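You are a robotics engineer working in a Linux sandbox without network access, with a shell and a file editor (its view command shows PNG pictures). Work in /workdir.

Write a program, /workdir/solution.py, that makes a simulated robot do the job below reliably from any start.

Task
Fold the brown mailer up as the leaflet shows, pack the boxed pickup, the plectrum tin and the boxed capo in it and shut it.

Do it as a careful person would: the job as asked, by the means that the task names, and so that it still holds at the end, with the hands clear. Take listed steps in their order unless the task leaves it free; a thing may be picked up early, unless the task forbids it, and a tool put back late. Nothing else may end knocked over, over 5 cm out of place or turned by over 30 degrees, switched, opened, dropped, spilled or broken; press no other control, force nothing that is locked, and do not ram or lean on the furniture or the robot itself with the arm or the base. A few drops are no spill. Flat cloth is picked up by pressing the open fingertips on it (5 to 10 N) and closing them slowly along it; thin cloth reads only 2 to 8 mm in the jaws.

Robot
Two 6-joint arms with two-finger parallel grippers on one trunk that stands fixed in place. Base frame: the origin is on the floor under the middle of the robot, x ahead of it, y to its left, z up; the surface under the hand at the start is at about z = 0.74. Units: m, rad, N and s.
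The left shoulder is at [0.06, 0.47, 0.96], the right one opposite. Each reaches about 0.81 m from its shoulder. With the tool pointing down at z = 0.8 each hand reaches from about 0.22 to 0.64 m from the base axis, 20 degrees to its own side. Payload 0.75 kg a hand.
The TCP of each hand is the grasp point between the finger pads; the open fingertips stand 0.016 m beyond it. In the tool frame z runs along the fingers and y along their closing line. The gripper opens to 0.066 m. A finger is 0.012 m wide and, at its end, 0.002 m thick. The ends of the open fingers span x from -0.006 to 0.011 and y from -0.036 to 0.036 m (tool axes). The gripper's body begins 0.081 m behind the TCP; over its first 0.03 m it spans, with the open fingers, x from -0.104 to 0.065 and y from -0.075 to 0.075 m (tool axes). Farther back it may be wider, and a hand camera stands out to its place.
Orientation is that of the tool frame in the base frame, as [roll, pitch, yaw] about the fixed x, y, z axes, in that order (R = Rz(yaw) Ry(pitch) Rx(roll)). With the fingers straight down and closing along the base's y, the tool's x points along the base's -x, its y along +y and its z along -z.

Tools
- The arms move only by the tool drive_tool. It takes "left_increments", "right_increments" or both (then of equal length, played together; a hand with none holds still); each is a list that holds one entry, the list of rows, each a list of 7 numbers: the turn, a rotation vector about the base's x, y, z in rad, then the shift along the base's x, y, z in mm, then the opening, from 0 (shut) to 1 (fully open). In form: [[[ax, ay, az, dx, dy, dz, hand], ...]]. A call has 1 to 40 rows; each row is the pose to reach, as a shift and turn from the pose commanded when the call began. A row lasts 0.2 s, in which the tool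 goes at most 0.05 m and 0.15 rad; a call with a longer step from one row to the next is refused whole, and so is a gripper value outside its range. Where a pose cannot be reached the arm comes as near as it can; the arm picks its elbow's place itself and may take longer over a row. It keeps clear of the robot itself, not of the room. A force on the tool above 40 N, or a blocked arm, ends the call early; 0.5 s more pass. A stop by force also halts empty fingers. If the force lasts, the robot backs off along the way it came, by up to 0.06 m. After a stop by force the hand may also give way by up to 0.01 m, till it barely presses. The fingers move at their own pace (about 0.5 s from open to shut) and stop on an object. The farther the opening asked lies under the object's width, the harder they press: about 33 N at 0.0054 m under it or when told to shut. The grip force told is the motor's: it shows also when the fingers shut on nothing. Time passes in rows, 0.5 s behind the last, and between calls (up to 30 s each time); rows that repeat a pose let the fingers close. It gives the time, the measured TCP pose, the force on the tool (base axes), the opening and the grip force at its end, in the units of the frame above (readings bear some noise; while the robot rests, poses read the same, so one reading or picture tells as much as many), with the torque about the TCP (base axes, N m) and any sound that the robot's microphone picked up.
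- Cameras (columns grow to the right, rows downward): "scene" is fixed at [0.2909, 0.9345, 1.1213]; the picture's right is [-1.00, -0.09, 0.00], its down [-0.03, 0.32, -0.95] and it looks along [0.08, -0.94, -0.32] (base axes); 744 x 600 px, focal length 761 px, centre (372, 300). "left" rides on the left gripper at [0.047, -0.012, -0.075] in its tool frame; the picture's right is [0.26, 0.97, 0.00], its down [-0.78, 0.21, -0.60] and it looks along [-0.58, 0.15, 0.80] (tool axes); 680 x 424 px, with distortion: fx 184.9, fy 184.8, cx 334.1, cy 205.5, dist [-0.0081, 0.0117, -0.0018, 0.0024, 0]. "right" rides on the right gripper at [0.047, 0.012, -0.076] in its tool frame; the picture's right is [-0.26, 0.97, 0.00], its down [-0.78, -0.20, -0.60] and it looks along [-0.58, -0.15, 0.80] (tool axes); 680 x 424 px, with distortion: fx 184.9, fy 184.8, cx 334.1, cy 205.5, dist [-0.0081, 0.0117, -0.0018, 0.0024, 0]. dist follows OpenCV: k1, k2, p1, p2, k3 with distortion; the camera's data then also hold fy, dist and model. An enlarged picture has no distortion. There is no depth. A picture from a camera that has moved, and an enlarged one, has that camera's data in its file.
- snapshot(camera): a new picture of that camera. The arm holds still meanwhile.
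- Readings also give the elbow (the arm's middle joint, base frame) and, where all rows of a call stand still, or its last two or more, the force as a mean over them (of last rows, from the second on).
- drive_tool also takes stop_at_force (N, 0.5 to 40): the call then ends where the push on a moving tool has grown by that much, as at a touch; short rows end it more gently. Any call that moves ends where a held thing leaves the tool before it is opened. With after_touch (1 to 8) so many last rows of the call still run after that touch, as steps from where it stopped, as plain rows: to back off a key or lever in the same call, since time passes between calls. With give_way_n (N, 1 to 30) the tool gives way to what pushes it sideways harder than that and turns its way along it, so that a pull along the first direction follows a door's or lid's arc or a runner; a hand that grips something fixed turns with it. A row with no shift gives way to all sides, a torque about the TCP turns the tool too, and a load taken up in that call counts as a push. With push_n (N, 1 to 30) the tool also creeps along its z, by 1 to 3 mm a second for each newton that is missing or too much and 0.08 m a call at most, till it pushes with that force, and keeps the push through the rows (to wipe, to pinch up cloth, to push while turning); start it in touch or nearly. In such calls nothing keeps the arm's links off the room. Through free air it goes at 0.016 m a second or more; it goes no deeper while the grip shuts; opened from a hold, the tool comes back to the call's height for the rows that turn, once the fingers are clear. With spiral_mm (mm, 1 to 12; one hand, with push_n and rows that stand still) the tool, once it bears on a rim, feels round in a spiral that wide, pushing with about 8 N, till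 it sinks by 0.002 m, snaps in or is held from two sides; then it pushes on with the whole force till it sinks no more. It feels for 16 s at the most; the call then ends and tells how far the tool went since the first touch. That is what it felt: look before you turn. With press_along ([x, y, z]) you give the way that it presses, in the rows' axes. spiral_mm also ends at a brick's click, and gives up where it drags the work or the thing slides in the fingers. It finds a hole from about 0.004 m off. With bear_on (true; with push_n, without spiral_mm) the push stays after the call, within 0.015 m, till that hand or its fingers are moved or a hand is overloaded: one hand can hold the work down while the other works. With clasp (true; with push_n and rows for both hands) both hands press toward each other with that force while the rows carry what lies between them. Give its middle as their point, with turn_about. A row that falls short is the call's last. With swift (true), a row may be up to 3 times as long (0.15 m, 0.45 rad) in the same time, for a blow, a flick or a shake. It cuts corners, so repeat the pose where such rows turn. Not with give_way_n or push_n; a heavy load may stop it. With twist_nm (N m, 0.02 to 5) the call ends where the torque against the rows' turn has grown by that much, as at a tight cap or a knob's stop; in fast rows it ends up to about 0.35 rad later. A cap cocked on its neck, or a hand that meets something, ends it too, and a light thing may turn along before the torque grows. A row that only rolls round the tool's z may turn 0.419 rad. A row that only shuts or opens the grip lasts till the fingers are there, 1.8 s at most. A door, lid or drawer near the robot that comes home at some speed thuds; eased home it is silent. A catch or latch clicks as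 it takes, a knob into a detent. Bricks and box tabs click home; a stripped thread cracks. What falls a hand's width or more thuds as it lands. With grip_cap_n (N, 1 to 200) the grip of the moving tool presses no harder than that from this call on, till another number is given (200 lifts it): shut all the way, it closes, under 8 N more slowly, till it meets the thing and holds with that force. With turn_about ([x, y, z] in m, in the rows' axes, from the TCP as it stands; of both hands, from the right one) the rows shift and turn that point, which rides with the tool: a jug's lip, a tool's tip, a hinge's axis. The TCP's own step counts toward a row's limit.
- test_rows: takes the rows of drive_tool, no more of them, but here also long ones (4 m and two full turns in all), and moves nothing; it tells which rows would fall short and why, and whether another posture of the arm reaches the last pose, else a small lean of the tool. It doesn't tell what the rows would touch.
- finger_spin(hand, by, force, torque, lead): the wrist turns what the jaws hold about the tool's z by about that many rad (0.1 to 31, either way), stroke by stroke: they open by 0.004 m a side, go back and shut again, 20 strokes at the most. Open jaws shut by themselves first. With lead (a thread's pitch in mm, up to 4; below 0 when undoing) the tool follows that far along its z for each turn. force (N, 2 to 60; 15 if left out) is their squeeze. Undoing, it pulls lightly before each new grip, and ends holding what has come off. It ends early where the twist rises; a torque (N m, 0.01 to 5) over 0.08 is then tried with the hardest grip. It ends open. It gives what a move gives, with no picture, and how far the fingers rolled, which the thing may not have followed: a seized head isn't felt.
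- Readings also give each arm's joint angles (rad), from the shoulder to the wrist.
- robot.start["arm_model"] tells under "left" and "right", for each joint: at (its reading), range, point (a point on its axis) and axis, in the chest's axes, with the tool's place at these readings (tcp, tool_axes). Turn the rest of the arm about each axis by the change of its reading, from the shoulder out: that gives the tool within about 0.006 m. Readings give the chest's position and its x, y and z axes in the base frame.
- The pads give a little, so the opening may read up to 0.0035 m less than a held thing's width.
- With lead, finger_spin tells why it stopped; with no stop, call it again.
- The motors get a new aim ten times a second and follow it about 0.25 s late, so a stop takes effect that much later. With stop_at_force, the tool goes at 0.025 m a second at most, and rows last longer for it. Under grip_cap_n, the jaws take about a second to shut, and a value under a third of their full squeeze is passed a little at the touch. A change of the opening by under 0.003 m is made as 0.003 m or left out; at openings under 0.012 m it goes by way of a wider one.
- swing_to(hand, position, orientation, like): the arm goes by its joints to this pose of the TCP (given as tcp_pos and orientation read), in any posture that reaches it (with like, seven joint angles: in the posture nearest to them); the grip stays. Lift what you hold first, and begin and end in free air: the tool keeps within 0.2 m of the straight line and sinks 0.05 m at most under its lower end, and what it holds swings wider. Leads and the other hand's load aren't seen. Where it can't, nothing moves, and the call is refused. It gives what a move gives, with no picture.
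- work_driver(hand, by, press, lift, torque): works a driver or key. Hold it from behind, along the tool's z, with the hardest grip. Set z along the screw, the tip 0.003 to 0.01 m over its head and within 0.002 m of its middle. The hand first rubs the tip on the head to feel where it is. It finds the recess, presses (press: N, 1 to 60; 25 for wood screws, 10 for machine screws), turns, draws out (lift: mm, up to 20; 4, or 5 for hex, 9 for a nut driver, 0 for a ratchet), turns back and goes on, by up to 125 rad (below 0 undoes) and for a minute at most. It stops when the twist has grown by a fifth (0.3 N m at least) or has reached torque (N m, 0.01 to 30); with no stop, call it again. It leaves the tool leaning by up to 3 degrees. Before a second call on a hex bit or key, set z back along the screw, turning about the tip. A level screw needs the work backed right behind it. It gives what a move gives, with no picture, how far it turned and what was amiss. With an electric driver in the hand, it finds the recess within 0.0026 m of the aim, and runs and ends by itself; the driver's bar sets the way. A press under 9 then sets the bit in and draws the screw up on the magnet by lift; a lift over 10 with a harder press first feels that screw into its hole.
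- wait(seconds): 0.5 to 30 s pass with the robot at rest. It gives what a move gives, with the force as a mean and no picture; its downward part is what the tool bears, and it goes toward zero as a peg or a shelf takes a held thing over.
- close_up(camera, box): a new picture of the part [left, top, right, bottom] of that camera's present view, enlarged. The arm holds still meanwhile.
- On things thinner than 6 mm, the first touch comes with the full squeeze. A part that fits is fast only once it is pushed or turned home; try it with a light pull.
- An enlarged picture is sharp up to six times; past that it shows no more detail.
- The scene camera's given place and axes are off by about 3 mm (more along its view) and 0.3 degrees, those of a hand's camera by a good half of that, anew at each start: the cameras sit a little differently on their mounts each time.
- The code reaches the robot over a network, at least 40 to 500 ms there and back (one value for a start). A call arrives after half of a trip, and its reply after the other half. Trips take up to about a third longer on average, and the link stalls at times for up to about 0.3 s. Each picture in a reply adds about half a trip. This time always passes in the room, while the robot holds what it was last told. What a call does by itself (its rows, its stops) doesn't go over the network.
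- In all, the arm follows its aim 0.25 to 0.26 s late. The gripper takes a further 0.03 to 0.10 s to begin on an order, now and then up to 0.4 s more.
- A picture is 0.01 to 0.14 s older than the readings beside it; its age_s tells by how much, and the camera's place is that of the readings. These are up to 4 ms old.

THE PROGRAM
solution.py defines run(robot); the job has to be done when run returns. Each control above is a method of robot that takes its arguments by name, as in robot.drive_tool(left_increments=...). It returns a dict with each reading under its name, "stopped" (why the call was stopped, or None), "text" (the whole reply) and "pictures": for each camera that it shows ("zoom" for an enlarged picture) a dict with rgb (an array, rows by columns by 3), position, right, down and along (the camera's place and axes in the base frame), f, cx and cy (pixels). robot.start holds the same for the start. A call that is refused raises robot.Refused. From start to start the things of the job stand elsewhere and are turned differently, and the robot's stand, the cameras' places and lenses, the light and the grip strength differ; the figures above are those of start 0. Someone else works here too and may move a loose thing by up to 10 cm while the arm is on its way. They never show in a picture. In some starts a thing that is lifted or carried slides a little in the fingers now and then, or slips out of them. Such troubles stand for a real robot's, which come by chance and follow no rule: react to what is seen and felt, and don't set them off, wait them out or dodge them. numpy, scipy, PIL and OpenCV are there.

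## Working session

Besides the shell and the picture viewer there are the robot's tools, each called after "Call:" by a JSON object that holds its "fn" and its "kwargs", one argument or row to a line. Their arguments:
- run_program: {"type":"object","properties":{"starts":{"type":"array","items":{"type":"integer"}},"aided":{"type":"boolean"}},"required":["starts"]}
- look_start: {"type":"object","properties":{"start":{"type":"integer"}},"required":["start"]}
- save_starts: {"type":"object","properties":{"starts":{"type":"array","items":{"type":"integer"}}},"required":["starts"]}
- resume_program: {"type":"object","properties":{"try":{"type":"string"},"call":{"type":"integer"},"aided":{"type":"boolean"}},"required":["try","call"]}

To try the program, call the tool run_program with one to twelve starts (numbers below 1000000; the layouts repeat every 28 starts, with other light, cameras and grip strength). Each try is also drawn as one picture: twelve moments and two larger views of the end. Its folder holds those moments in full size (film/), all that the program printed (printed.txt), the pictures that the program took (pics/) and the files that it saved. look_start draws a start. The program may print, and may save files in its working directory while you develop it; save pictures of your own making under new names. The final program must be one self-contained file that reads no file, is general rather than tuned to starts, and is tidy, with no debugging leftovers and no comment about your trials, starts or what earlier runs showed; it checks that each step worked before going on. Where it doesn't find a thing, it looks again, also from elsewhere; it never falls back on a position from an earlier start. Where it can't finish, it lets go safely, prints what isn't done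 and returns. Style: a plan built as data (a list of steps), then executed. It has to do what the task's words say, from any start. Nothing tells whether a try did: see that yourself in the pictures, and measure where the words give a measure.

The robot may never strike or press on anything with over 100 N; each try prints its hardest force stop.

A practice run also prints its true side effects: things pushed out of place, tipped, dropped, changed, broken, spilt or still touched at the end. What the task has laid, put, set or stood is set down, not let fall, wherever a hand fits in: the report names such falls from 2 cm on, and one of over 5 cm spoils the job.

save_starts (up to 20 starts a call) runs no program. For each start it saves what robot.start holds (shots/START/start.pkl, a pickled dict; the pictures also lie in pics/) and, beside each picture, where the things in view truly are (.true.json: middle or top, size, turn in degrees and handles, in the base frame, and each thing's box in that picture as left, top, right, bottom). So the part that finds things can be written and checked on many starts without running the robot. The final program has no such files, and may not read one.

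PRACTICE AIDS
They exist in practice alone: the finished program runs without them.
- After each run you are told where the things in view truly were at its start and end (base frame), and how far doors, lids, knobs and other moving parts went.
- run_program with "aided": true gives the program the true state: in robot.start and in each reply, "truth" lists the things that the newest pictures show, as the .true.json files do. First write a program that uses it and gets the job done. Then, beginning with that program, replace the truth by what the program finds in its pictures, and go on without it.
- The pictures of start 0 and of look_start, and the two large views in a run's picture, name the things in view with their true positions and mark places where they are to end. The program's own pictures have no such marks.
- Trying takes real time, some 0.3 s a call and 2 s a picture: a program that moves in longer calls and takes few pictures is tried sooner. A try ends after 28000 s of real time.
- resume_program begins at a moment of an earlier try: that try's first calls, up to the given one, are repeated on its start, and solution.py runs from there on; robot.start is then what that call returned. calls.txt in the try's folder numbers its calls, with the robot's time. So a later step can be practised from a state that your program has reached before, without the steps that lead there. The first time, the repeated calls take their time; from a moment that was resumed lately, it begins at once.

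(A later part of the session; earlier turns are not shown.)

```bash
cd /workdir; cat src/a_core.py src/b_model.py src/d_room.py
```

```text
"""Fold the brown mailer, pack the pickup, the tin and the capo, and shut it.

Lengths are in millimetres, forces in newtons, and angles in degrees except those of joints.
The mailer's own axes are u (towards the lid), v (to the left) and w (up from the table).
"""
import copy
import itertools
import re
from collections import Counter, namedtuple
from contextlib import suppress

import cv2
import numpy as np
from scipy.ndimage import uniform_filter
from scipy.spatial.distance import cdist
from scipy.spatial.transform import Rotation

TABLE = 740.0
SIDES = {"left": 1, "right": -1}
OTHER = {"left": "right", "right": "left"}
UP = np.array([0.0, 0.0, 1.0])


class Failed(Exception):
    """A step could not be carried out."""


class Cramped(Failed):
    """A hand has no room for what it is to do."""


# ------------------------------------------------------------------ geometry

def vec(*numbers):
    return np.array(numbers, float)


def unit(v):
    return np.asarray(v, float) / np.linalg.norm(v)


def sind(a):
    return np.sin(np.radians(a))


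def cosd(a):
    return np.cos(np.radians(a))


def rot_x(a):
    c, s = np.cos(a), np.sin(a)
    return np.array([[1, 0, 0], [0, c, -s], [0, s, c]])


def rot_y(a):
    c, s = np.cos(a), np.sin(a)
    return np.array([[c, 0, s], [0, 1, 0], [-s, 0, c]])


def rot_z(a):
    c, s = np.cos(a), np.sin(a)
    return np.array([[c, -s, 0], [s, c, 0], [0, 0, 1]])


def about_u(degrees):
    return rot_x(np.radians(degrees))


def about_v(degrees):
    return rot_y(np.radians(degrees))


def about_w(degrees):
    return rot_z(np.radians(degrees))


def bearing(v):
    return np.degrees(np.arctan2(v[1], v[0]))


def rot_exp(v):
    return cv2.Rodrigues(np.asarray(v, float))[0]


def rot_log(matrix):
    return Rotation.from_matrix(matrix).as_rotvec()


def attitude(azimuth, lean, closing):
    """Tool axes of a hand that leans towards an azimuth, its jaws closing along another one."""
    z = -vec(cosd(azimuth) * sind(lean), sind(azimuth) * sind(lean), cosd(lean))
    x = unit(np.cross(vec(cosd(closing), sind(closing), 0), z))
    return np.stack([x, np.cross(z, x), z], axis=1)


# ------------------------------------------------------------------ the arms

JAWS = 66.0
FULL_GRIP = 200
TIP = vec(3.5, 0, 16)
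STIFFNESS = vec(50, 265, 227, 78, 37, 10.4) * 1e3
SAG = vec(0, 3.0, 1.6, 14, 8, 0) * 1e-6
FRICTION = vec(2.2, 4.0, 4.5, 2.0, 2.5, 2.0) * 1e-3
FRICTION_PER_LOAD = vec(0, 1.2, 0.4, 0, 0, 0) * 1e-6
HAND_IN_LINK = np.array([[0, 0, 1.0], [0, 1, 0], [-1, 0, 0]])
REAL_JOINTS = [0, 1, 3, 4, 5, 6]

# A place for the point between the fingertips, with the opening, the force to press with,
# the speed (mm/s) on the way there and the seconds to stay.
Way = namedtuple("Way", "pos rot gap force speed stay", defaults=(0.0, np.zeros(3), 45.0, 0.0))
Pose = namedtuple("Pose", "pos rot gap station")


def shoulder_of(name):
    return vec(60, 470 * SIDES[name], 0)


class Arm:
    """Kinematics of one arm, its calibration, and what it has last been told."""

    def __init__(self, name, start):
        model = start["arm_model"][name]
        points = np.array(model["point"]) * 1000
        self.name = name
        self.sign = vec(-1, 1, 1, -1, 1, -1) if name == "left" else np.ones(6)
        self.shoulder = np.array(start["chest position"]) * 1000 + points[1]
        upper = points[3] - points[1]
        self.upper = np.linalg.norm(upper)
        self.fore = np.linalg.norm(points[5] - points[3])
        self.hand = np.linalg.norm(np.array(model["tcp"]) * 1000 - points[5])
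        outward = np.cross(model["axis"][1], UP)
        self.crook = np.arctan2(upper @ outward, upper[2]) - model["at"][1]
        self.limits = np.array(model["range"])[REAL_JOINTS].T + [[0.06], [-0.06]]
        self.limits[1, 2] = 2.75  # bent further, the elbow brings the hand too near the robot
        self.offset = np.zeros(6)
        self.camera_shift, self.white = np.zeros(3), None
        self.bias = np.zeros(6)
        self.sliding = np.zeros(6)
        self.read(start)
        self.way = Way(*self.tip(), JAWS)
        self.halt()

    def halt(self):
        """Take the place where the arm stands as the one that it is aiming at."""
        self.goal, self.sent = self.joints, self.chain(self.joints)[:2]
        self.way = Way(*self.tip(), self.way.gap)

    def read(self, reply):
        self.joints = np.array(reply[self.name + "_joint angles"])[REAL_JOINTS] * self.sign
        self.gap = reply[self.name + "_finger_gap"] * 1000

    def chain(self, q):
        """TCP, tool axes, joint axes and joint points at the joint angles q."""
        waist = rot_z(q[0])
        elbow = self.shoulder + waist @ rot_y(q[1] + self.crook)[:, 2] * self.upper
        fore = waist @ rot_y(q[1] + q[2] - np.pi / 2)
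        wrist = elbow + fore[:, 0] * self.fore
        rolled = fore @ rot_x(q[3])
        bent = rolled @ rot_y(q[4])
        rot = bent @ rot_x(q[5]) @ HAND_IN_LINK
        axes = np.array([UP, waist[:, 1], waist[:, 1], fore[:, 0], rolled[:, 1], bent[:, 0]])
        points = np.array([self.shoulder, self.shoulder, elbow, wrist, wrist, wrist])
        return wrist + rot[:, 2] * self.hand, rot, axes, points

    def tip(self, q=None):
        """True pose of the point between the fingertips at motor angles q (the present ones)."""
        pos, rot = self.chain((self.joints if q is None else q) + self.offset)[:2]
        return pos + rot @ TIP, rot

    def radius(self, pos):
        return np.linalg.norm((pos - self.shoulder)[:2])

    def solve(self, way, bent=1):
        """Motor angles for a way point with the wrist bent one way or the other, or None."""
        reach = way.pos - way.rot @ (TIP + UP * self.hand) - self.shoulder
        radius = np.hypot(reach[0], reach[1])
        cosine = (reach @ reach - self.upper ** 2 - self.fore ** 2) / (2 * self.upper * self.fore)
        if abs(cosine) > 0.992:
            return None
        bend = np.arccos(cosine)
        waist = np.arctan2(reach[1], reach[0])
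        lift = (np.arctan2(radius, reach[2]) - self.crook
                - np.arctan2(self.fore * np.sin(bend), self.upper + self.fore * cosine))
        elbow = bend + self.crook
        m = (rot_z(waist) @ rot_y(lift + elbow - np.pi / 2)).T @ way.rot @ HAND_IN_LINK.T
        roll, spin = np.arctan2(bent * vec(m[1, 0], m[0, 1]), bent * vec(-m[2, 0], m[0, 2]))
        pitch = bent * np.arccos(np.clip(m[0, 0], -1, 1))
        q = vec(waist, lift, elbow, roll, pitch, spin) - self.offset
        within = np.all(q > self.limits[0]) and np.all(q < self.limits[1])
        return q if within and abs(pitch) > 0.15 else None

    def aim(self, q, force):
        """Angles to command so that the soft joints come to rest at q, pressing with force."""
        pos, rot, axes, points = self.chain(q)
        masses = ((7.85, (points[1] + points[2]) / 2, 2), (7.35, (points[2] + points[3]) / 2, 3),
                  (8.8, points[3] + rot @ vec(-8, 0, 85), 6))
        weight = np.zeros(6)
        for newtons, centre, carriers in masses:
            weight[:carriers] -= (newtons * np.cross(axes, centre - points)[:, 2])[:carriers]
        pressing = np.cross(axes, pos + rot @ TIP - points) @ force
        friction = FRICTION + FRICTION_PER_LOAD * np.abs(weight)
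        return q + self.bias - SAG * weight + friction * self.sliding + pressing / STIFFNESS

    def cartesian(self, ways, start=None, least=1):
        """Stations (angles, way) a fifth of a second apart on straight lines through ways."""
        stations, (q, last) = [], start or (self.goal, self.way)
        for way in ways:
            spin = rot_log(way.rot @ last.rot.T)
            count = int(np.ceil(max(np.linalg.norm(way.pos - last.pos) / (way.speed / 5),
                                    np.linalg.norm(spin) / 0.125,
                                    np.linalg.norm(way.force - last.force) / 2.5,
                                    abs(way.gap - last.gap) / (way.speed / 3), least)))
            for t in np.arange(1, count + 1) / count:
                between = Way(last.pos + t * (way.pos - last.pos), rot_exp(t * spin) @ last.rot,
                              last.gap + t * (way.gap - last.gap),
                              last.force + t * (way.force - last.force))
                before, q = q, self.solve(between, np.sign(q[4]))
                if q is None or np.abs(q - before).max() > 1.5:
                    raise Failed(f"the {self.name} hand cannot reach {between.pos.round()}")
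                stations.append((q, between))
            stay = max(way.stay, 0.6 * ((way.gap > 0) != (last.gap > 0)))
            stations += stations[-1:] * round(stay * 5)
            last = way
        return stations

    def jointwise(self, postures, gap):
        """Stations on straight lines in joint space through postures."""
        stations, last = [], self.goal
        for q in postures:
            poses = [self.tip(last + t * (q - last)) for t in np.linspace(0, 1, 7)]
            count = int(np.ceil(max(max(np.linalg.norm(b[0] - a[0]) / 38,
                                        np.linalg.norm(rot_log(b[1] @ a[1].T)) / 0.13)
                                    for a, b in zip(poses, poses[1:])) * 6 + 1e-6))
            count = max(count, int(np.abs(q - last).max() / 0.2) + 1)
            for t in np.arange(1, count + 1) / count:
                between = last + t * (q - last)
                stations.append((between, Way(*self.tip(between), gap)))
            last = q
        return stations

    def commands(self, stations):
        """Poses to send for stations, each within a row's reach of the last."""
        poses, (pos, rot) = [], self.sent
        for index, (q, way) in enumerate(stations):
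            self.sliding = np.clip(self.sliding + (q - self.goal) / 0.003, -1, 1)
            self.goal, self.way = q, way
            new_pos, new_rot = self.chain(self.aim(q, way.force))[:2]
            spin = rot_log(new_rot @ rot.T)
            count = int(max(np.linalg.norm(new_pos - pos) / 49, np.linalg.norm(spin) / 0.147)) + 1
            poses += [Pose(pos + t * (new_pos - pos), rot_exp(t * spin) @ rot, way.gap, index)
                      for t in np.arange(1, count + 1) / count]
            pos, rot = new_pos, new_rot
        return poses


class Rig:
    """Both arms behind the robot's controls."""

    def __init__(self, robot):
        self.robot = robot
        self.arms = {name: Arm(name, robot.start) for name in SIDES}
        self.reply, self.clicks, self.laden, self.parted = robot.start, 0, False, None
        self.cap, self.caps = FULL_GRIP, dict.fromkeys(SIDES, FULL_GRIP)

    def take(self, reply):
        self.reply = reply
        self.clicks += (reply.get("heard") or "").count("click")
        for arm in self.arms.values():
            arm.read(reply)

    def unload(self):
        """Note where the right hand has parted from the thing that it carried."""
        if self.laden:
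            self.parted = self.arms["right"].tip()[0]
        self.cap, self.laden = FULL_GRIP, False

    def swing(self, name, q):
        """Go to a posture by an absolute command, which tells what the arm is aiming at."""
        arm = self.arms[name]
        arm.sliding, arm.bias = np.sign(q - arm.joints), np.zeros(6)
        arm.sent = arm.chain(arm.aim(q, np.zeros(3)))[:2]
        self.take(self.robot.swing_to(
            hand=name, position=(arm.sent[0] / 1000).tolist(),
            orientation=Rotation.from_matrix(arm.sent[1]).as_euler("xyz").tolist(),
            like=np.insert(q * arm.sign, 2, 0).tolist()))
        arm.goal, arm.way = q, Way(*arm.tip(q), arm.way.gap)

    def send(self, poses):
        """One call with as many poses for each of its hands; returns the row that it stopped in."""
        arguments = {}
        for name, part in poses.items():
            pos, rot = self.arms[name].sent
            if self.caps[name] != self.cap:
                arguments["grip_cap_n"] = self.caps[name] = self.cap
            arguments[name + "_increments"] = [[
                [*rot_log(pose.rot @ rot.T).tolist(), *(pose.pos - pos).tolist(),
                 float(np.clip(pose.gap / JAWS, 0, 1))] for pose in part]]
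            self.arms[name].sent = part[-1][:2]
        self.take(self.robot.drive_tool(**arguments))
        stopped = self.reply["stopped"]
        if stopped:
            for name in poses:
                self.arms[name].halt()
            if "left the tool" not in stopped:
                raise Failed(stopped)
            if self.laden:
                self.unload()
                raise Failed(stopped)
            return int(re.search(r"\d+|$", stopped)[0] or 1)
        return None

    def play(self, stations, rest=1):
        """Send the stations of one or both arms, then stand still for some rows.

        Where card merely slides out of the jaws, the move is taken up again.
        """
        poses = {name: self.arms[name].commands(part) for name, part in stations.items()}
        total = max(map(len, poses.values())) + rest
        poses = {name: part + part[-1:] * (total - len(part)) for name, part in poses.items()}
        for first in range(0, total, 40):
            row = self.send({name: part[first:first + 40] for name, part in poses.items()})
            if row is not None:
                return self.play({name: stations[name][part[min(first + row, total - 1)].station:]
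                                  for name, part in poses.items()}, rest)
        for name in poses:
            if np.abs(self.arms[name].goal - self.arms[name].joints).max() > 0.35:
                self.swing(name, self.arms[name].joints)
                raise Failed(f"the {name} arm did not get where it was sent")

    def follow(self, name, *ways, rest=1):
        self.play({name: self.arms[name].cartesian(ways)}, rest)

    def trim(self, name):
        """With the hand in free air: take out what is left of the joints' tracking error."""
        arm = self.arms[name]
        if np.abs(arm.goal - arm.joints).max() > 0.1:
            raise Failed(f"something is in the way of the {name} arm")
        if np.linalg.norm(arm.tip()[0] - arm.way.pos) > 1.2:
            goal, way = arm.goal, arm.way
            arm.bias = arm.bias + goal - arm.joints
            arm.goal = arm.joints
            self.play({name: [(goal, way)]})


# ------------------------------------------------------------------ the mailer

CARD = 2.6
Panel = namedtuple("Panel", "parent pivot axis outline")


def make_panels():
    """The die-cut blank: each panel's outline and crease, as it lies flat."""
    def mirrored(points):
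        return [(u, -v) for u, v in reversed(points)]

    def whole(half):
        return half + mirrored(half)

    panels = {
        "base": (None, (0, 0), (0, 0), whole([(61.5, 98.2), (-61.5, 98.2)])),
        "front": ("base", (-61.5, 0), (0, 1),
                  whole([(-61.5, 94.8), (-132.2, 94.8), (-132.2, 10.5), (-123, 5)])),
        "back": ("base", (61.5, 0), (0, -1), whole([(132.4, 94.8), (61.5, 94.8)])),
        "lid": ("back", (132.4, 0), (0, -1), whole([(252, 86.8), (132.4, 86.8)])),
        "tuck": ("lid", (252, 0), (0, -1),
                 whole([(315.9, 60), (313, 71), (305, 79), (294, 81.8), (252, 81.8)])),
    }
    ear = [(65, 94.8), (130, 94.8), (128.2, 126), (114.9, 151.2), (67, 151.2), (65, 147)]
    wing = [(135, 86.8), (245, 86.8), (223.2, 147.7), (185.4, 147.7), (170, 138.5), (157, 127.5),
            (143, 111), (137, 98)]
    for side, s in SIDES.items():
        for name, parent, crease, outline in (
                ("front ear", "front", 94.8, [(-u, v) for u, v in reversed(ear)]),
                ("back ear", "back", 94.8, ear),
                ("wing", "lid", 86.8, wing),
                ("outer", "base", 98.2, [(-63, 98.2), (63, 98.2), (63, 169.4), (-63, 169.4)]),
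                ("top", side + " outer", 169.4,
                 [(-59, 169.4), (59, 169.4), (59, 176.3), (-59, 176.3)]),
                ("inner", side + " top", 176.3,
                 [(-59, 176.3), (59, 176.3), (55.7, 243.3), (-55.7, 243.3)])):
            panels[f"{side} {name}"] = (parent, (0, s * crease), (s, 0),
                                        outline if s > 0 else mirrored(outline))
    return {name: Panel(parent, vec(*pivot, 0), vec(*axis, 0), np.array(outline, float))
            for name, (parent, pivot, axis, outline) in panels.items()}


PANELS = make_panels()
NAMES = list(PANELS)
CREASES = NAMES[1:]


class Mailer(dict):
    """The mailer's place on the table (x, y, yaw) and the angle of each crease."""

    def but(self, changes):
        return Mailer({**self, **changes})

    def moved(self, place, share=1.0):
        """The mailer when it has gone a share of the way to another place."""
        return self.but({key: self[key] + share * (goal - self[key])
                         for key, goal in zip(("x", "y", "yaw"), place)})

    @property
    def place(self):
        return self["x"], self["y"], self["yaw"]

    @property
    def rot(self):
        return rot_z(np.radians(self["yaw"]))

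    def point(self, *uvw):
        return vec(self["x"], self["y"], TABLE) + self.rot @ vec(*uvw)

    def local(self, pos):
        return (pos - self.point(0, 0, 0)) @ self.rot

    def frames(self):
        """For each panel, the rotation and shift that carry its flat outline to where it is."""
        frames = {"base": (self.rot, self.point(0, 0, CARD / 2))}
        for name in CREASES:
            panel = PANELS[name]
            rot, pos = frames[panel.parent]
            turned = rot @ rot_exp(panel.axis * np.radians(self[name]))
            frames[name] = (turned, pos + (rot - turned) @ panel.pivot)
        return (np.array([frames[name][0] for name in NAMES]),
                np.array([frames[name][1] for name in NAMES]))

    def axes(self, name):
        return self.frames()[0][NAMES.index(name)]

    def raised(self):
        """The panels that do not lie on the table."""
        return [name for name in CREASES
                if self.on(name, *PANELS[name].outline.mean(axis=0))[2] > TABLE + 9]

    def on(self, name, u, v, height=0.0):
        """Where the point (u, v) of the flat blank is now, taken as part of a panel."""
        rots, shifts = self.frames()
        return rots[NAMES.index(name)] @ vec(u, v, height) + shifts[NAMES.index(name)]


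def flat_mailer(x, y, yaw):
    return Mailer(dict.fromkeys(CREASES, 0.0), x=x, y=y, yaw=yaw)
# ------------------------------------------------------------------ keeping clear

PARKED = vec(0, -0.3, 1.3, 0, 1.9, 0)
REARED = {1: vec(0, -0.1, 1.9, 0, 0.8, 0), -1: vec(0, 0.1, 1.7, 0, -0.7, 0)}
Block = namedtuple("Block", "rot centre half")
FURNITURE = [Block(np.eye(3), vec(400, 0, TABLE - 100), vec(900, 1200, 100)),
             Block(np.eye(3), vec(-20, 0, 633), vec(200, 1200, 200)),
             Block(rot_y(0.35), vec(780, 150, 830), vec(90, 380, 190))]

# Balls (x, y, z, radius; tool axes) that enclose the gripper's body and one finger when shut.
BODY_BALLS = np.array([(0, y, -90, 25) for y in (-60, -20, 20, 60)]
                      + [(48, 0, -84, 24), (-45, 0, -110, 24), (-89, 0, -117, 36),
                         (-8, 0, -130, 36), (-4, 0, -185, 42)], float)
FINGER_BALLS = np.array([(3, 1, 11, 5), (2, 4, 0, 8), (-4, 8, -14, 9), (7, 8, -14, 8),
                         (-10, 12, -32, 11), (8, 12, -32, 11), (-14, 16, -52, 14),
                         (13, 16, -52, 14), (-1, 16, -70, 17)], float)
LINK_BALLS = 12
PANEL_LOW = np.array([(*panel.outline.min(axis=0), -CARD / 2) for panel in PANELS.values()])
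PANEL_HIGH = np.array([(*panel.outline.max(axis=0), CARD / 2) for panel in PANELS.values()])


def balls(arm, q, gap):
    """Rows (x, y, z, radius) of balls around the fingers (first), the hand and the arm."""
    pos, rot, _, points = arm.chain(q + arm.offset)
    finger = FINGER_BALLS + vec(0, gap / 2, 0, 0)
    hand = np.concatenate([finger, finger * vec(1, -1, 1, 1), BODY_BALLS])
    t = np.linspace(0, 1, LINK_BALLS // 2)[:, None]
    links = [points[3] + t * (points[2] - points[3]), points[2] + t * (points[1] - points[2])]
    return np.column_stack([np.concatenate([pos + hand[:, :3] @ rot.T] + links),
                            np.concatenate([hand[:, 3], np.full(LINK_BALLS, 42.0)])])


def corners(block):
    return block.centre + (block.half * list(itertools.product((1, -1), repeat=3))) @ block.rot.T


def stack(blocks):
    return Block(*map(np.array, zip(*blocks)))


def from_blocks(spheres, blocks):
    """For each ball, its distance from the nearest of some stacked blocks."""
    local = np.abs((spheres[None, :, :3] - blocks.centre[:, None]) @ blocks.rot)
    return (np.linalg.norm(np.maximum(local - blocks.half[:, None], 0), axis=2).min(axis=0)
            - spheres[:, 3])


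def from_balls(spheres, others):
    return (cdist(spheres[:, :3], others[:, :3]) - others[:, 3]).min(axis=1) - spheres[:, 3] - 10


def panel_blocks(mailer):
    rots, shifts = mailer.frames()
    centres = carry((rots, shifts), np.arange(len(NAMES)), (PANEL_LOW + PANEL_HIGH) / 2)
    return list(map(Block, rots, centres, (PANEL_HIGH - PANEL_LOW) / 2))


class Room:
    """What one arm has to keep clear of: blocks, and the other arm where it stands."""

    def __init__(self, arm, other, blocks):
        self.arm, self.blocks = arm, stack(blocks)
        self.other = balls(other, other.goal, other.way.gap)

    def clearance(self, q, gap):
        """The room round the arm; its wrist also keeps off the axis of its first joint."""
        spheres = balls(self.arm, q, gap)
        wrist = spheres[-LINK_BALLS, :3] - self.arm.shoulder
        return min(from_blocks(spheres, self.blocks).min(), from_balls(spheres, self.other).min(),
                   wrist @ rot_z(q[0])[:, 0] - 80)

    def passable(self, a, b, gap, margin):
        """Whether the straight way from one posture to another keeps a margin all along."""
        length, t = np.abs(b - a) @ vec(650, 650, 520, 240, 240, 110) + 1, 0.0
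        ends = [min(self.clearance(q, gap) - 2, margin) for q in (a, b)]
        while t < 1:
            needed = min(margin, ends[0] + t * length / 8, ends[1] + (1 - t) * length / 8)
            spare = self.clearance(a + t * (b - a), gap) - needed
            if spare < 0:
                return False
            t += max(spare, 12) / length
        return True

    def nearby(self, q, target, random):
        """A posture at random near another: with the hand drawn up and in, or towards a target."""
        if random.random() < 0.5:
            pos, rot = self.arm.tip(q)
            away = unit(self.arm.shoulder - pos) + UP * 0.7 - rot[:, 2] * 0.5
            step = random.normal(away, 0.7) * random.uniform(15, 90)
            return self.arm.solve(Way(pos + step, rot), np.sign(q[4]))
        step = random.normal(vec(0, -0.5, 0, 0, 0, 0), 1) * random.uniform(0.05, 0.35)
        return np.clip(q + (target - q) * random.random() * 0.7 + step, *self.arm.limits)

    def route(self, start, goal, gap, margin=22):
        """Postures that lead from one posture to another."""
        if self.passable(start, goal, gap, margin):
            return [goal]
        random, trees = np.random.default_rng(0), ([[start]], [[goal]])
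        for attempt in range(1500):
            grown, facing = trees[attempt % 2], trees[1 - attempt % 2]
            branch = grown[random.integers(len(grown)) if random.random() < 0.5 else 0]
            q = self.nearby(branch[-1], facing[0][0], random)
            if (q is None or q[4] * np.sign(goal[4]) < 0.25 or abs(q[0]) > 1.45
                    or self.clearance(q, gap) < min(margin, self.clearance(branch[-1], gap)) + 5
                    or not self.passable(branch[-1], q, gap, margin)):
                continue
            grown.append(branch + [q])
            for other in sorted(facing, key=lambda path: np.abs(path[-1] - q).sum())[:2]:
                if self.passable(q, other[-1], gap, margin):
                    path = grown[-1] + other[::-1]
                    return self.tightened(path[::-1] if attempt % 2 else path, gap, margin)[1:]
        raise Failed(f"no free way for the {self.arm.name} arm")

    def tightened(self, path, gap, margin):
        """A path with its needless corners left out and the others drawn in."""
        for _ in range(3):
            for i in range(len(path) - 2, 0, -1):
                before, corner, after = path[i - 1:i + 2]
                if self.passable(before, after, gap, margin):
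                    del path[i]
                    continue
                for share in (0.6, 0.3):
                    q = corner + share * ((before + after) / 2 - corner)
                    if (self.clearance(q, gap) > margin + 5 and self.passable(before, q, gap, margin)
                            and self.passable(q, after, gap, margin)):
                        path[i] = q
                        break
        return path
```

```bash
cd /workdir; cat dev/hook.py dev/x.py dev/x_drop.py dev/ed.py
```

```text
import pickle, os, time, traceback
np.set_printoptions(precision=1, suppress=True, linewidth=200)
SHORT = {"front wall": "front", "back wall": "back", "lid": "lid", "tuck flap": "tuck"}
for _s in SIDES:
    SHORT.update({_s + " inner wall": _s + " inner", _s + " wall top": _s + " top", _s + " outer wall": _s + " outer",
                  _s + " front ear": _s + " front ear", _s + " back ear": _s + " back ear", _s + " lid wing": _s + " wing"})
GOODS_T = {'order board': 'board', 'boxed pickup': 'pickup', 'plectrum tin': 'tin', 'boxed capo': 'capo'}
def abbr(k): return ''.join(w[0] for w in k.split()).upper() if ' ' in k else k
def mstr(m, keys=None): return ' '.join('%s=%.0f' % (abbr(k), v) for k, v in m.items() if (k in keys if keys else abs(v) >= 1.5))
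LOGF = None
def log(*a):
    global LOGF
    if DRY: return print(*a)
    LOGF = LOGF or open('log.txt', 'w'); print(*a, file=LOGF, flush=True)
class Proxy:
    def __init__(s, robot, n=0):
        s.r = robot; s.n = n; s.start = robot.start; s.Refused = robot.Refused; s.true = {}; s.items = {}; s.fresh = set(); s.t = 0; s.last = None; s.views = []; s.note(robot.start)
    def note(s, r):
        s.t = r.get('time_s', s.t)
        for t in r.get('truth') or []:
            n = t['name']
            if n == 'brown mailer':
                s.true.update(x=t['centre'][0] * 1000, y=t['centre'][1] * 1000, yaw=(t['yaw'] + 270) % 360 - 180, z=t['centre'][2] * 1000 - 741, tilt=t['tilt']); s.fresh |= {'x', 'y', 'yaw', 'z', 'tilt'}
            elif 'now' in t:
                k = SHORT.get(n[13:], n); s.true[k] = t['now']; s.fresh.add(k)
            elif n in GOODS_T: s.items[GOODS_T[n]] = t; s.fresh.add(GOODS_T[n])
    def __getattr__(s, k):
        f = getattr(s.r, k)
        def g(**kw):
            s.n += 1; r = f(**kw)
            if r.get('pictures'): s.note(r); s.last = r['pictures']
            s.t = r.get('time_s', s.t)
            if r.get('stopped'): log('  STOP', s.n, r['stopped'])
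            if r.get('heard'): log('  HEARD', s.n, r['heard'])
            return r
        return g
def arms_state(job): return {n: {k: (tuple(v) if k == 'way' else v) for k, v in a.__dict__.items()} for n, a in job.arms.items()}
def cp(job, label):
    if DRY: return print('== %s t=%.0f' % (label, job.robot.t))
    d = dict(arms=arms_state(job), mailer=job.mailer and dict(job.mailer), things={k: tuple(v) for k, v in job.things.items()}, true=job.robot.true, items=job.robot.items, pics=job.pics0,
             rig={k: getattr(job.rig, k) for k in ('clicks', 'cap', 'caps')}, label=label,
             extra={k: (dict(v) if k == 'last_seen' and v else v) for k, v in job.__dict__.items() if k not in ('robot', 'rig', 'arms', 'cameras', 'mailer', 'things', 'pics0', 'way_back')})
    pickle.dump(d, open('cp_%d.pkl' % job.robot.n, 'wb')); log('== CP', job.robot.n, label, 't=%.0f' % job.robot.t)
def begin(robot):
    if not RESUME:
        job = Job(Proxy(robot)); job.label = None; job.pics0 = {k: v for k, v in robot.start.items() if k != 'truth'}
        for p in job.pics0['pictures'].values(): p.pop('truth', None)
        return job
    d = pickle.load(open('/workdir/runs/%s/cp_%d.pkl' % RESUME, 'rb'))
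    p = Proxy(robot, RESUME[1]); p.start = d['pics']; p.true = d['true']; p.items = d['items']; job = Job(p); job.pics0 = d['pics']
    for n, a in job.arms.items(): a.__dict__.update({k: v for k, v in d['arms'][n].items() if k != 'limits'}); a.way = Way(*a.way)
    job.mailer = d['mailer'] and Mailer(d['mailer']); job.things = {k: Block(*v) for k, v in d['things'].items()}; job.__dict__.update(d['extra']); job.rig.__dict__.update(d.get('rig', {})); job.label = d.get('label'); job.calibrated = True; job.last_seen = Mailer(job.last_seen or job.mailer)
    return job
def zoom(job, tag='', uvw=(0, 0, 60), size=460):
    if DRY: return
    p = job.pics0['pictures']['scene']; d = job.mailer.point(*uvw) / 1000 - p['position']; z = d @ p['along']
    x = p['f'] * (d @ p['right']) / z + p['cx']; y = p['f'] * (d @ p['down']) / z + p['cy']; h = min(size / 2000 * p['f'] / z, 299)
    x = np.clip(x, h * 1.24, 744 - h * 1.24); y = np.clip(y, h, 600 - h); job.robot.fresh = set()
    job.robot.close_up(camera='scene', box=[int(x - h * 1.24), int(y - h), int(x + h * 1.24), int(y + h)])
    log(' ', job.robot.n, tag, 'T:', mstr({k: v for k, v in job.robot.true.items() if k in job.robot.fresh}))
def explain(job, name, stroke, bent=1, rolls=(0, 1)):
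    arm = job.arms[name]
    for roll in [(np.eye(3), HALF_ROLL)[i] for i in rolls]:
        print(' roll')
        for way, mailer, _ in stroke:
            q = arm.solve(way._replace(rot=way.rot @ roll), bent)
            if q is None: print('   unreach', mailer.local(way.pos)); continue
            sp = balls(arm, q, way.gap); a = from_blocks(sp, stack(FURNITURE[1:] + list(job.things.values()))); b = from_blocks(sp, stack(FURNITURE[:1] + panel_blocks(mailer)))
            print('  ', mailer.local(way.pos).round(), np.round(q, 2).tolist(), 'around %.0f #%d card %.0f #%d' % (a.min(), a.argmin(), b[18:].min(), b[18:].argmin() + 18), 'other %.0f' % from_balls(sp, job.standing(OTHER[name])).min())
def offline(run, call):
    global RESUME
    RESUME = (run, call)
    class R: start = {}; Refused = ZeroDivisionError
    return begin(R)
def desc(c):
    w, m, _ = c.stroke[min(2, len(c.stroke) - 1)]; z = -w.rot[:, 2] @ m.rot; y = w.rot[:, 1] @ m.rot
    return '%s %.0f at %s lean %.0f az %.0f close %.0f q345 %s' % (c.name, c.score, m.local(w.pos).round(), np.degrees(np.arccos(np.clip(z[2], -1, 1))), bearing(z), bearing(y), c.start[3:].round(1))
def sc(job, name, st, others=None): return ' '.join('%.0f%s' % (x.score, '+-'[int(x.start[4] < 0)]) for x in choices(job, name, [st], others, enough=99)) or '.'
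_si = Stroke.__init__
def _sinit(self, job, c): log('   ', job.robot.n, desc(c)); _si(self, job, c)
Stroke.__init__ = _sinit
_snap = Job.snap
def _s(self, name):
    v = _snap(self, name); o = self.arms[OTHER[name]]; p = self.robot.last[name]
    v.raw = dict(name=name, joints=v.joints, hidden=balls(o, o.joints, o.gap), gap=self.arms[name].gap, n=self.robot.n,
                 picture={k: (cv2.imencode('.png', x)[1] if k == 'rgb' else x) for k, x in p.items() if k != 'truth'})
    self.robot.views.append(v); del self.robot.views[:-20]
    return v
Job.snap = _s
def record(job, kind, views, focus, **more):
    d = dict(kind=kind, views=[v.raw for v in views], focus=focus, prior=dict(job.mailer or {}), true=dict(job.robot.true), fresh=set(job.robot.fresh), items=dict(job.robot.items),
             things={k: tuple(v) for k, v in job.things.items()}, holding=dict(job.holding), calib={n: (a.offset, a.camera_shift) for n, a in job.arms.items()}, gauge=getattr(job, 'gauge', None)); d.update(more)
    pickle.dump(d, open('obs_%04d.pkl' % job.robot.n, 'wb'))
def gauge(job):
    if not hasattr(job, 'gauge') and 'x' in job.robot.true: job.gauge = {k: job.mailer[k] - job.robot.true[k] for k in PLACE}
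_insp = Job.inspect
def _inspect(job, *creases):
    if DRY: job.look_round(job.glances([c for c in creases if c in job.loose()], 3)); return
    prior = job.mailer; job.robot.fresh = set(); job.robot.views = []; last = job.last_seen
    try: _insp(job, *creases)
    finally:
        views = job.robot.views; t, fresh, m = job.robot.true, job.robot.fresh, job.mailer; gauge(job); g = getattr(job, 'gauge', {})
        if RECORD: record(job, 'inspect', views, creases, prior=dict(prior), result=dict(m), last=dict(last), locked=set(job.locked))
        off = ['%s %.0f/%.0f' % (abbr(k), m[k], t[k] + g.get(k, 0)) for k in list(PLACE) + job.loose() if k in fresh and 'inner' not in k and abs(m[k] - t[k] - g.get(k, 0)) > {'x': 4, 'y': 4, 'yaw': 2, 'back': 3}.get(k, 7)]
        log('  look', job.robot.n, 'v%d a%.2f' % (len(views), agreement(views, m) if views else 0), mstr(m, list(creases) + list(PLACE)), 'moved', np.subtract(m.place, prior.place).round().astype(int), *(['OFF'] + off if off else []))
Job.inspect = _inspect
_loc = Job.locate
def _locate(job, names, *expected):
    if DRY:
        for n in names:
            if n not in job.things: job.things[n] = Block(job.mailer.rot, job.mailer.point(0, SLOTS[n], 12), SIZES[n] / 2)
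        job.look_at('right', expected[0], (210, 300)); return
    job.robot.fresh = set(); job.robot.views = []; gauge(job)
    try: _loc(job, names, *expected)
    finally:
        if RECORD: record(job, 'goods', job.robot.views, names)
        T = job.robot.items
        log('  goods', job.robot.n, 'v%d' % len(job.robot.views), *('%s %s %.0f%s' % (n, b.centre[:2].round().astype(int), bearing(b.rot[:, 0]), ' e%.0f' % np.linalg.norm(b.centre - np.array(T[n]['centre']) * 1000) if n in T else '') for n, b in job.things.items() if n in names))
Job.locate = _locate
_ret = Job.retrieve
def _retrieve(job, name):
    if DRY: job.things[name] = Block(job.mailer.rot, job.mailer.point(0, SLOTS[name], 12), SIZES[name] / 2); return
    job.robot.views = []; place = job.things[name].centre if name in job.things else job.rig.parted
    try: _ret(job, name)
    finally:
        record(job, 'retrieve', job.robot.views, (name,), place=place); b = job.things.get(name); t = job.robot.items.get(name)
        log('  retrieve', job.robot.n, name, 'v%d' % len(job.robot.views), b and '%s %.0f w%.0f tilt %.0f' % (job.mailer.local(b.centre).round(), bearing(b.rot[:, 0]), 2 * b.half[1], np.degrees(np.arccos(min(b.rot[2, 2], 1)))), b and t and 'e%s true tilt %d' % ((b.centre - np.array(t['centre']) * 1000).round(), t['tilt']))
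Job.retrieve = _retrieve
_conf = Job.confirm
def _confirm(job, view):
    if DRY: return
    if RECORD: record(job, 'confirm', [view], ())
    _conf(job, view)
Job.confirm = _confirm
_settle = settle
def settle(views, name, block, *a):
    if DRY: return block, 1.
    b, s = _settle(views, name, block, *a)
    if len(views) == 1: log('    settle', JOB.robot.n, name, '%.2f' % s, ((b.centre - block.centre) @ block.rot)[:2], '%.1f' % np.degrees(rot_log(block.rot.T @ b.rot))[2])
    return b, s
_recognise = recognise
def recognise(view, block, ev, eb):
    if DRY: return block, 1.
    b, s = _recognise(view, block, ev, eb); name = [k for k in SIZES if SIZES[k][0] == 2 * block.half[0]][0]; t = JOB.robot.items.get(name)
    log('    inhand', JOB.robot.n, name, '%.2f' % s, (b.centre - block.centre) @ block.rot, np.degrees(rot_log(block.rot.T @ b.rot)), 'gap %.1f' % JOB.arms['right'].gap, 'true', t and (np.array(t['centre']) * 1000 - block.centre) @ block.rot)
    if RECORD: record(JOB, 'inhand', [view, ev], (name,), block=tuple(block), earlier=tuple(eb))
    return b, s
RECORD = True
DRY = False; CONFIRM = False; RESUME = None
class Enough(Exception): pass
def run_plan(job, last=None, limit=3, skip=()):
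    plan = make_plan(); titles = [s.title for s in plan]; n = Counter()
    def wrapped(step):
        def action(job):
            n[step.title] += 1
            if n[step.title] > limit: raise Enough('gave up: ' + step.title)
            cp(job, 'before ' + step.title + ' x%d' % n[step.title]); step.action(job)
        return step._replace(action=action)
    plan = [wrapped(s) for s in plan[:titles.index(last) + 1 if last else None] if s.title not in skip]
    try: execute(job, plan); left = next(('gave up: ' + s.title for s in plan if not s.check(job)), None)
    except Enough as e: left = e
    if not DRY: release(job); job.robot.snapshot(camera='scene')
    cp(job, 'end'); print('*', left or 'DONE', {k: v for k, v in n.items() if v > 1}, mstr(job.robot.true))
_play = Rig.play
def _pl(self, stations, rest=1):
    try: _play(self, stations, rest)
    finally:
        if WATCH and not DRY: watch(JOB, list(stations))
Rig.play = _pl
def watch(job, names):
    r = job.rig.reply; m = job.mailer
    log('     .', job.robot.n, *('%s tip %s want %s gap %.1f/%.0f F %s' % (n[0], m.local(job.arms[n].tip()[0]).round().astype(int), m.local(job.arms[n].way.pos).round().astype(int), job.arms[n].gap, job.arms[n].way.gap, np.round(r[n + '_contact_force']).astype(int)) for n in names))
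    if WATCH is not True:
        job.robot.fresh = set(); job.robot.snapshot(camera='scene'); log('        T', mstr({k: v for k, v in job.robot.true.items() if k in job.robot.fresh}, WATCH + ['x', 'y', 'yaw']))
def watched(name, keys=True):
    f = globals()[name]
    def g(job, *a):
        global WATCH
        old = WATCH; WATCH = keys(*a) if callable(keys) else keys
        try:
            if WATCH and not DRY: watch(job, [n for n in SIDES if np.abs(job.arms[n].goal - PARKED).max() > .01])
            return f(job, *a)
        finally: WATCH = old
    globals()[name] = g
WATCH = None
def scene_raw(job):
    p = job.robot.snapshot(camera='scene')['pictures']['scene']
    return dict(hidden=np.concatenate([balls(a, a.joints, a.gap) for a in job.arms.values()]), picture={k: (cv2.imencode('.png', x)[1] if k == 'rgb' else x) for k, x in p.items() if k != 'truth'})
def run(robot):
    global JOB
    job = JOB = begin(robot)
    try: experiment(job)
    except Exception: print(traceback.format_exc()[-700:])
def dry(job=None):
    "run the experiment without physics"
    global DRY, survey
    DRY = True; job = job or offline(*RESUME)
    def play(stations, rest=1, **o):
        job.robot.t += .2 * (max(len(job.arms[n].commands(p)) for n, p in stations.items()) + rest) + .8
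        for n in stations: job.arms[n].joints = job.arms[n].goal
        job.rig.clicks += 2
        if 'right' in stations: job.arms['right'].gap = GAPS.get(job.robot.t * 0, 0)
    def swing(n, q): a = job.arms[n]; a.joints = a.goal = q; a.way = Way(*a.tip(q), a.way.gap); a.sent = a.chain(q)[:2]
    job.rig.play = play; job.rig.swing = swing; job.snap = lambda name: type("V", (), dict(hide=lambda *a: 0))()
    class Any(float):
        def __sub__(s, o): return 0.
    GAPS = {0: Any()}
    c0 = time.time()
    try: experiment(job)
    except Exception: print(traceback.format_exc()[-700:])
    print('cpu %.0f s, robot %.0f s' % (time.time() - c0, job.robot.t)); return job
def fake(start):
    "a job for dry runs, from a saved start and its truth"
    global RESUME
    import json
    RESUME = None; st = pickle.load(open('/workdir/shots/%d/start.pkl' % start, 'rb'))
    st['truth'] = [t for c in ('scene', 'left', 'right') for t in json.load(open('/workdir/shots/%d/pics/000_%s.true.json' % (start, c)))['things']]
    class R: Refused = ZeroDivisionError
    R.start = st; job = begin(R); t = job.robot.true; job.mailer = flat_mailer(t['x'], t['y'], t['yaw'])
    job.things = {n: Block(rot_z(np.radians(t['yaw'])), np.array(t['centre']) * 1000, np.array(t['size']) * 500) for n, t in job.robot.items.items()}
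    if 'board' not in job.things:
        P = np.array([b.centre for b in job.things.values()]); d = np.linalg.svd(P - P.mean(0))[2][0]
        job.things['board'] = Block(about_w(bearing(d) + 90), vec(*P.mean(0)[:2], 744), vec(65, 120, 4))
    for a in job.arms.values(): a.joints = PARKED; a.halt()
    job.calibrated = True; job.last_seen = job.mailer
    return job
def why(job, name, strokes, handled=(), others=None, n=60):
    "for each option the worst moment"
    arm = job.arms[name]; around = FURNITURE[1:] + [b for k, b in job.things.items() if k not in handled]; others = job.standing(OTHER[name]) if others is None else others
    for k, stroke in enumerate(list(strokes)[:n]):
        out = []
        for roll in (np.eye(3), HALF_ROLL):
            worst = (99, ''); last = None
            for i, (way, mailer, _) in enumerate(stroke):
                q = arm.solve(way._replace(rot=way.rot @ roll), 1)
                if q is None: worst = (-999, 'unreach@%d' % i); break
                if last is not None and np.abs(q - last).max() > 1.3: worst = (-999, 'jump@%d j%d' % (i, np.abs(q - last).argmax())); break
                last = q; sp = balls(arm, q, way.gap); B = FURNITURE[:1] + panel_blocks(mailer)
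                a = [(from_blocks(sp, stack([b])).min() + 5, 'around%d#%d@%d' % (j, from_blocks(sp, stack([b])).argmin(), i)) for j, b in enumerate(around)]
                a += [(from_blocks(sp[18:], stack([b])).min() + 5, '%s#%d@%d' % (abbr((['table'] + NAMES)[j]), from_blocks(sp[18:], stack([b])).argmin() + 18, i)) for j, b in enumerate(B)]
                a += [(from_balls(sp, others).min(), 'other@%d' % i), (120 * min((q - arm.limits[0]).min(), (arm.limits[1] - q).min()), 'limit@%d' % i), (72 * (q[2] - arm.crook - .13), 'elbow@%d' % i), (72 * (abs(q[4]) - .2), 'wrist@%d' % i)]
                worst = min(worst, *a)
            out.append('%.0f %s' % worst)
        if DRY or k < 6: log("     opt", k, " | ".join(out))
_bc = best_choice
def best_choice(job, name, strokes, **w):
    try: return _bc(job, name, strokes, **w)
    except Failed:
        if not getattr(job, 'told', 0): why(job, name, strokes, w.get('handled', ())); job.told = 1
        raise
_co = carry_on
def stepwise(keys, test):
    "play strokes moment by moment, with the truth after each"
    global carry_on
    def carry_on(job, name, moments):
        global WATCH
        if DRY or not test(job, name, moments): return _co(job, name, moments)
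        old = WATCH; WATCH = keys
        try:
            for moment in moments: _co(job, name, [moment])
        finally: WATCH = old
def experiment(job):
    watched('seat_tabs', lambda side, c: [side + ' ' + k for k in ('outer', 'top', 'inner')] + ['front', 'back']); run_plan(job, limit=4)
PLAN = {0: ('above', 'raised', 'carry'), 1: ('wall', 'above', 'raised'), 2: ('raised', 'wall', 'above'), 3: ('carry', 'low', 'wall'), 4: ('outer', 'inner', 'outer'), 5: ('inner', 'outer', 'low')}
_pack = pack; _carry = carry_on; DROP = {}
def pack(job, name):
    DROP['name'] = name
    if name not in DROP: DROP[name] = PLAN[DROP['k']][list(SLOTS).index(name)]
    return _pack(job, name)
def carry_on(job, name, moments):
    where = job.rig.laden and DROP.get(DROP.get('name'))
    if where and not DRY:
        P = np.array([job.mailer.local(k.way.pos) for k in moments]); top = P[:, 2] > 80; i = None
        if where == 'carry' and not top.any(): i = len(P) // 2
        elif top.any() and where != 'carry':
            v = {'above': SLOTS[DROP['name']], 'raised': -150, 'wall': -95, 'outer': -112, 'inner': -75, 'low': -150}[where]
            i = np.argmin(np.abs(P[:, 1] - v) + np.abs(P[:, 2] - (65 if where == 'low' else 92)))
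        if i is not None:
            _carry(job, name, moments[:i + 1]); arm = job.arms[name]; DROP[DROP['name']] = None; job.rig.laden = False
            job.rig.follow(name, arm.way._replace(gap=arm.gap + 12, speed=100), rest=3); job.rig.follow(name, arm.way._replace(gap=0., speed=100))
            job.snap(name); t = job.robot.items[DROP['name']]
            log('  DROP', where, P[i].round(), '->', job.mailer.local(np.array(t['centre']) * 1000).round(), 'yaw %.0f tilt %.0f' % (t['yaw'], t['tilt']), DROP['name'] in job.robot.fresh)
            raise Failed('test drop ' + where)
    _carry(job, name, moments)
def experiment(job):
    DROP['k'] = int(os.getcwd().split('start')[-1]) % 6 if 'start' in os.getcwd() else int(abs(job.arms['left'].joints[0]) * 1000) % 6
    run_plan(job, limit=5)
def sub(f,a,b,n=1):
    f='/workdir/'+f; s=open(f).read(); assert s.count(a)>=1,(f,a); open(f,'w').write(s.replace(a,b) if n==0 else s.replace(a,b,n))
def between(f,a,b,new):
    f='/workdir/'+f; s=open(f).read(); i=s.index(a); j=s.index(b,i) if b else len(s); open(f,'w').write(s[:i]+new+s[j:])
```

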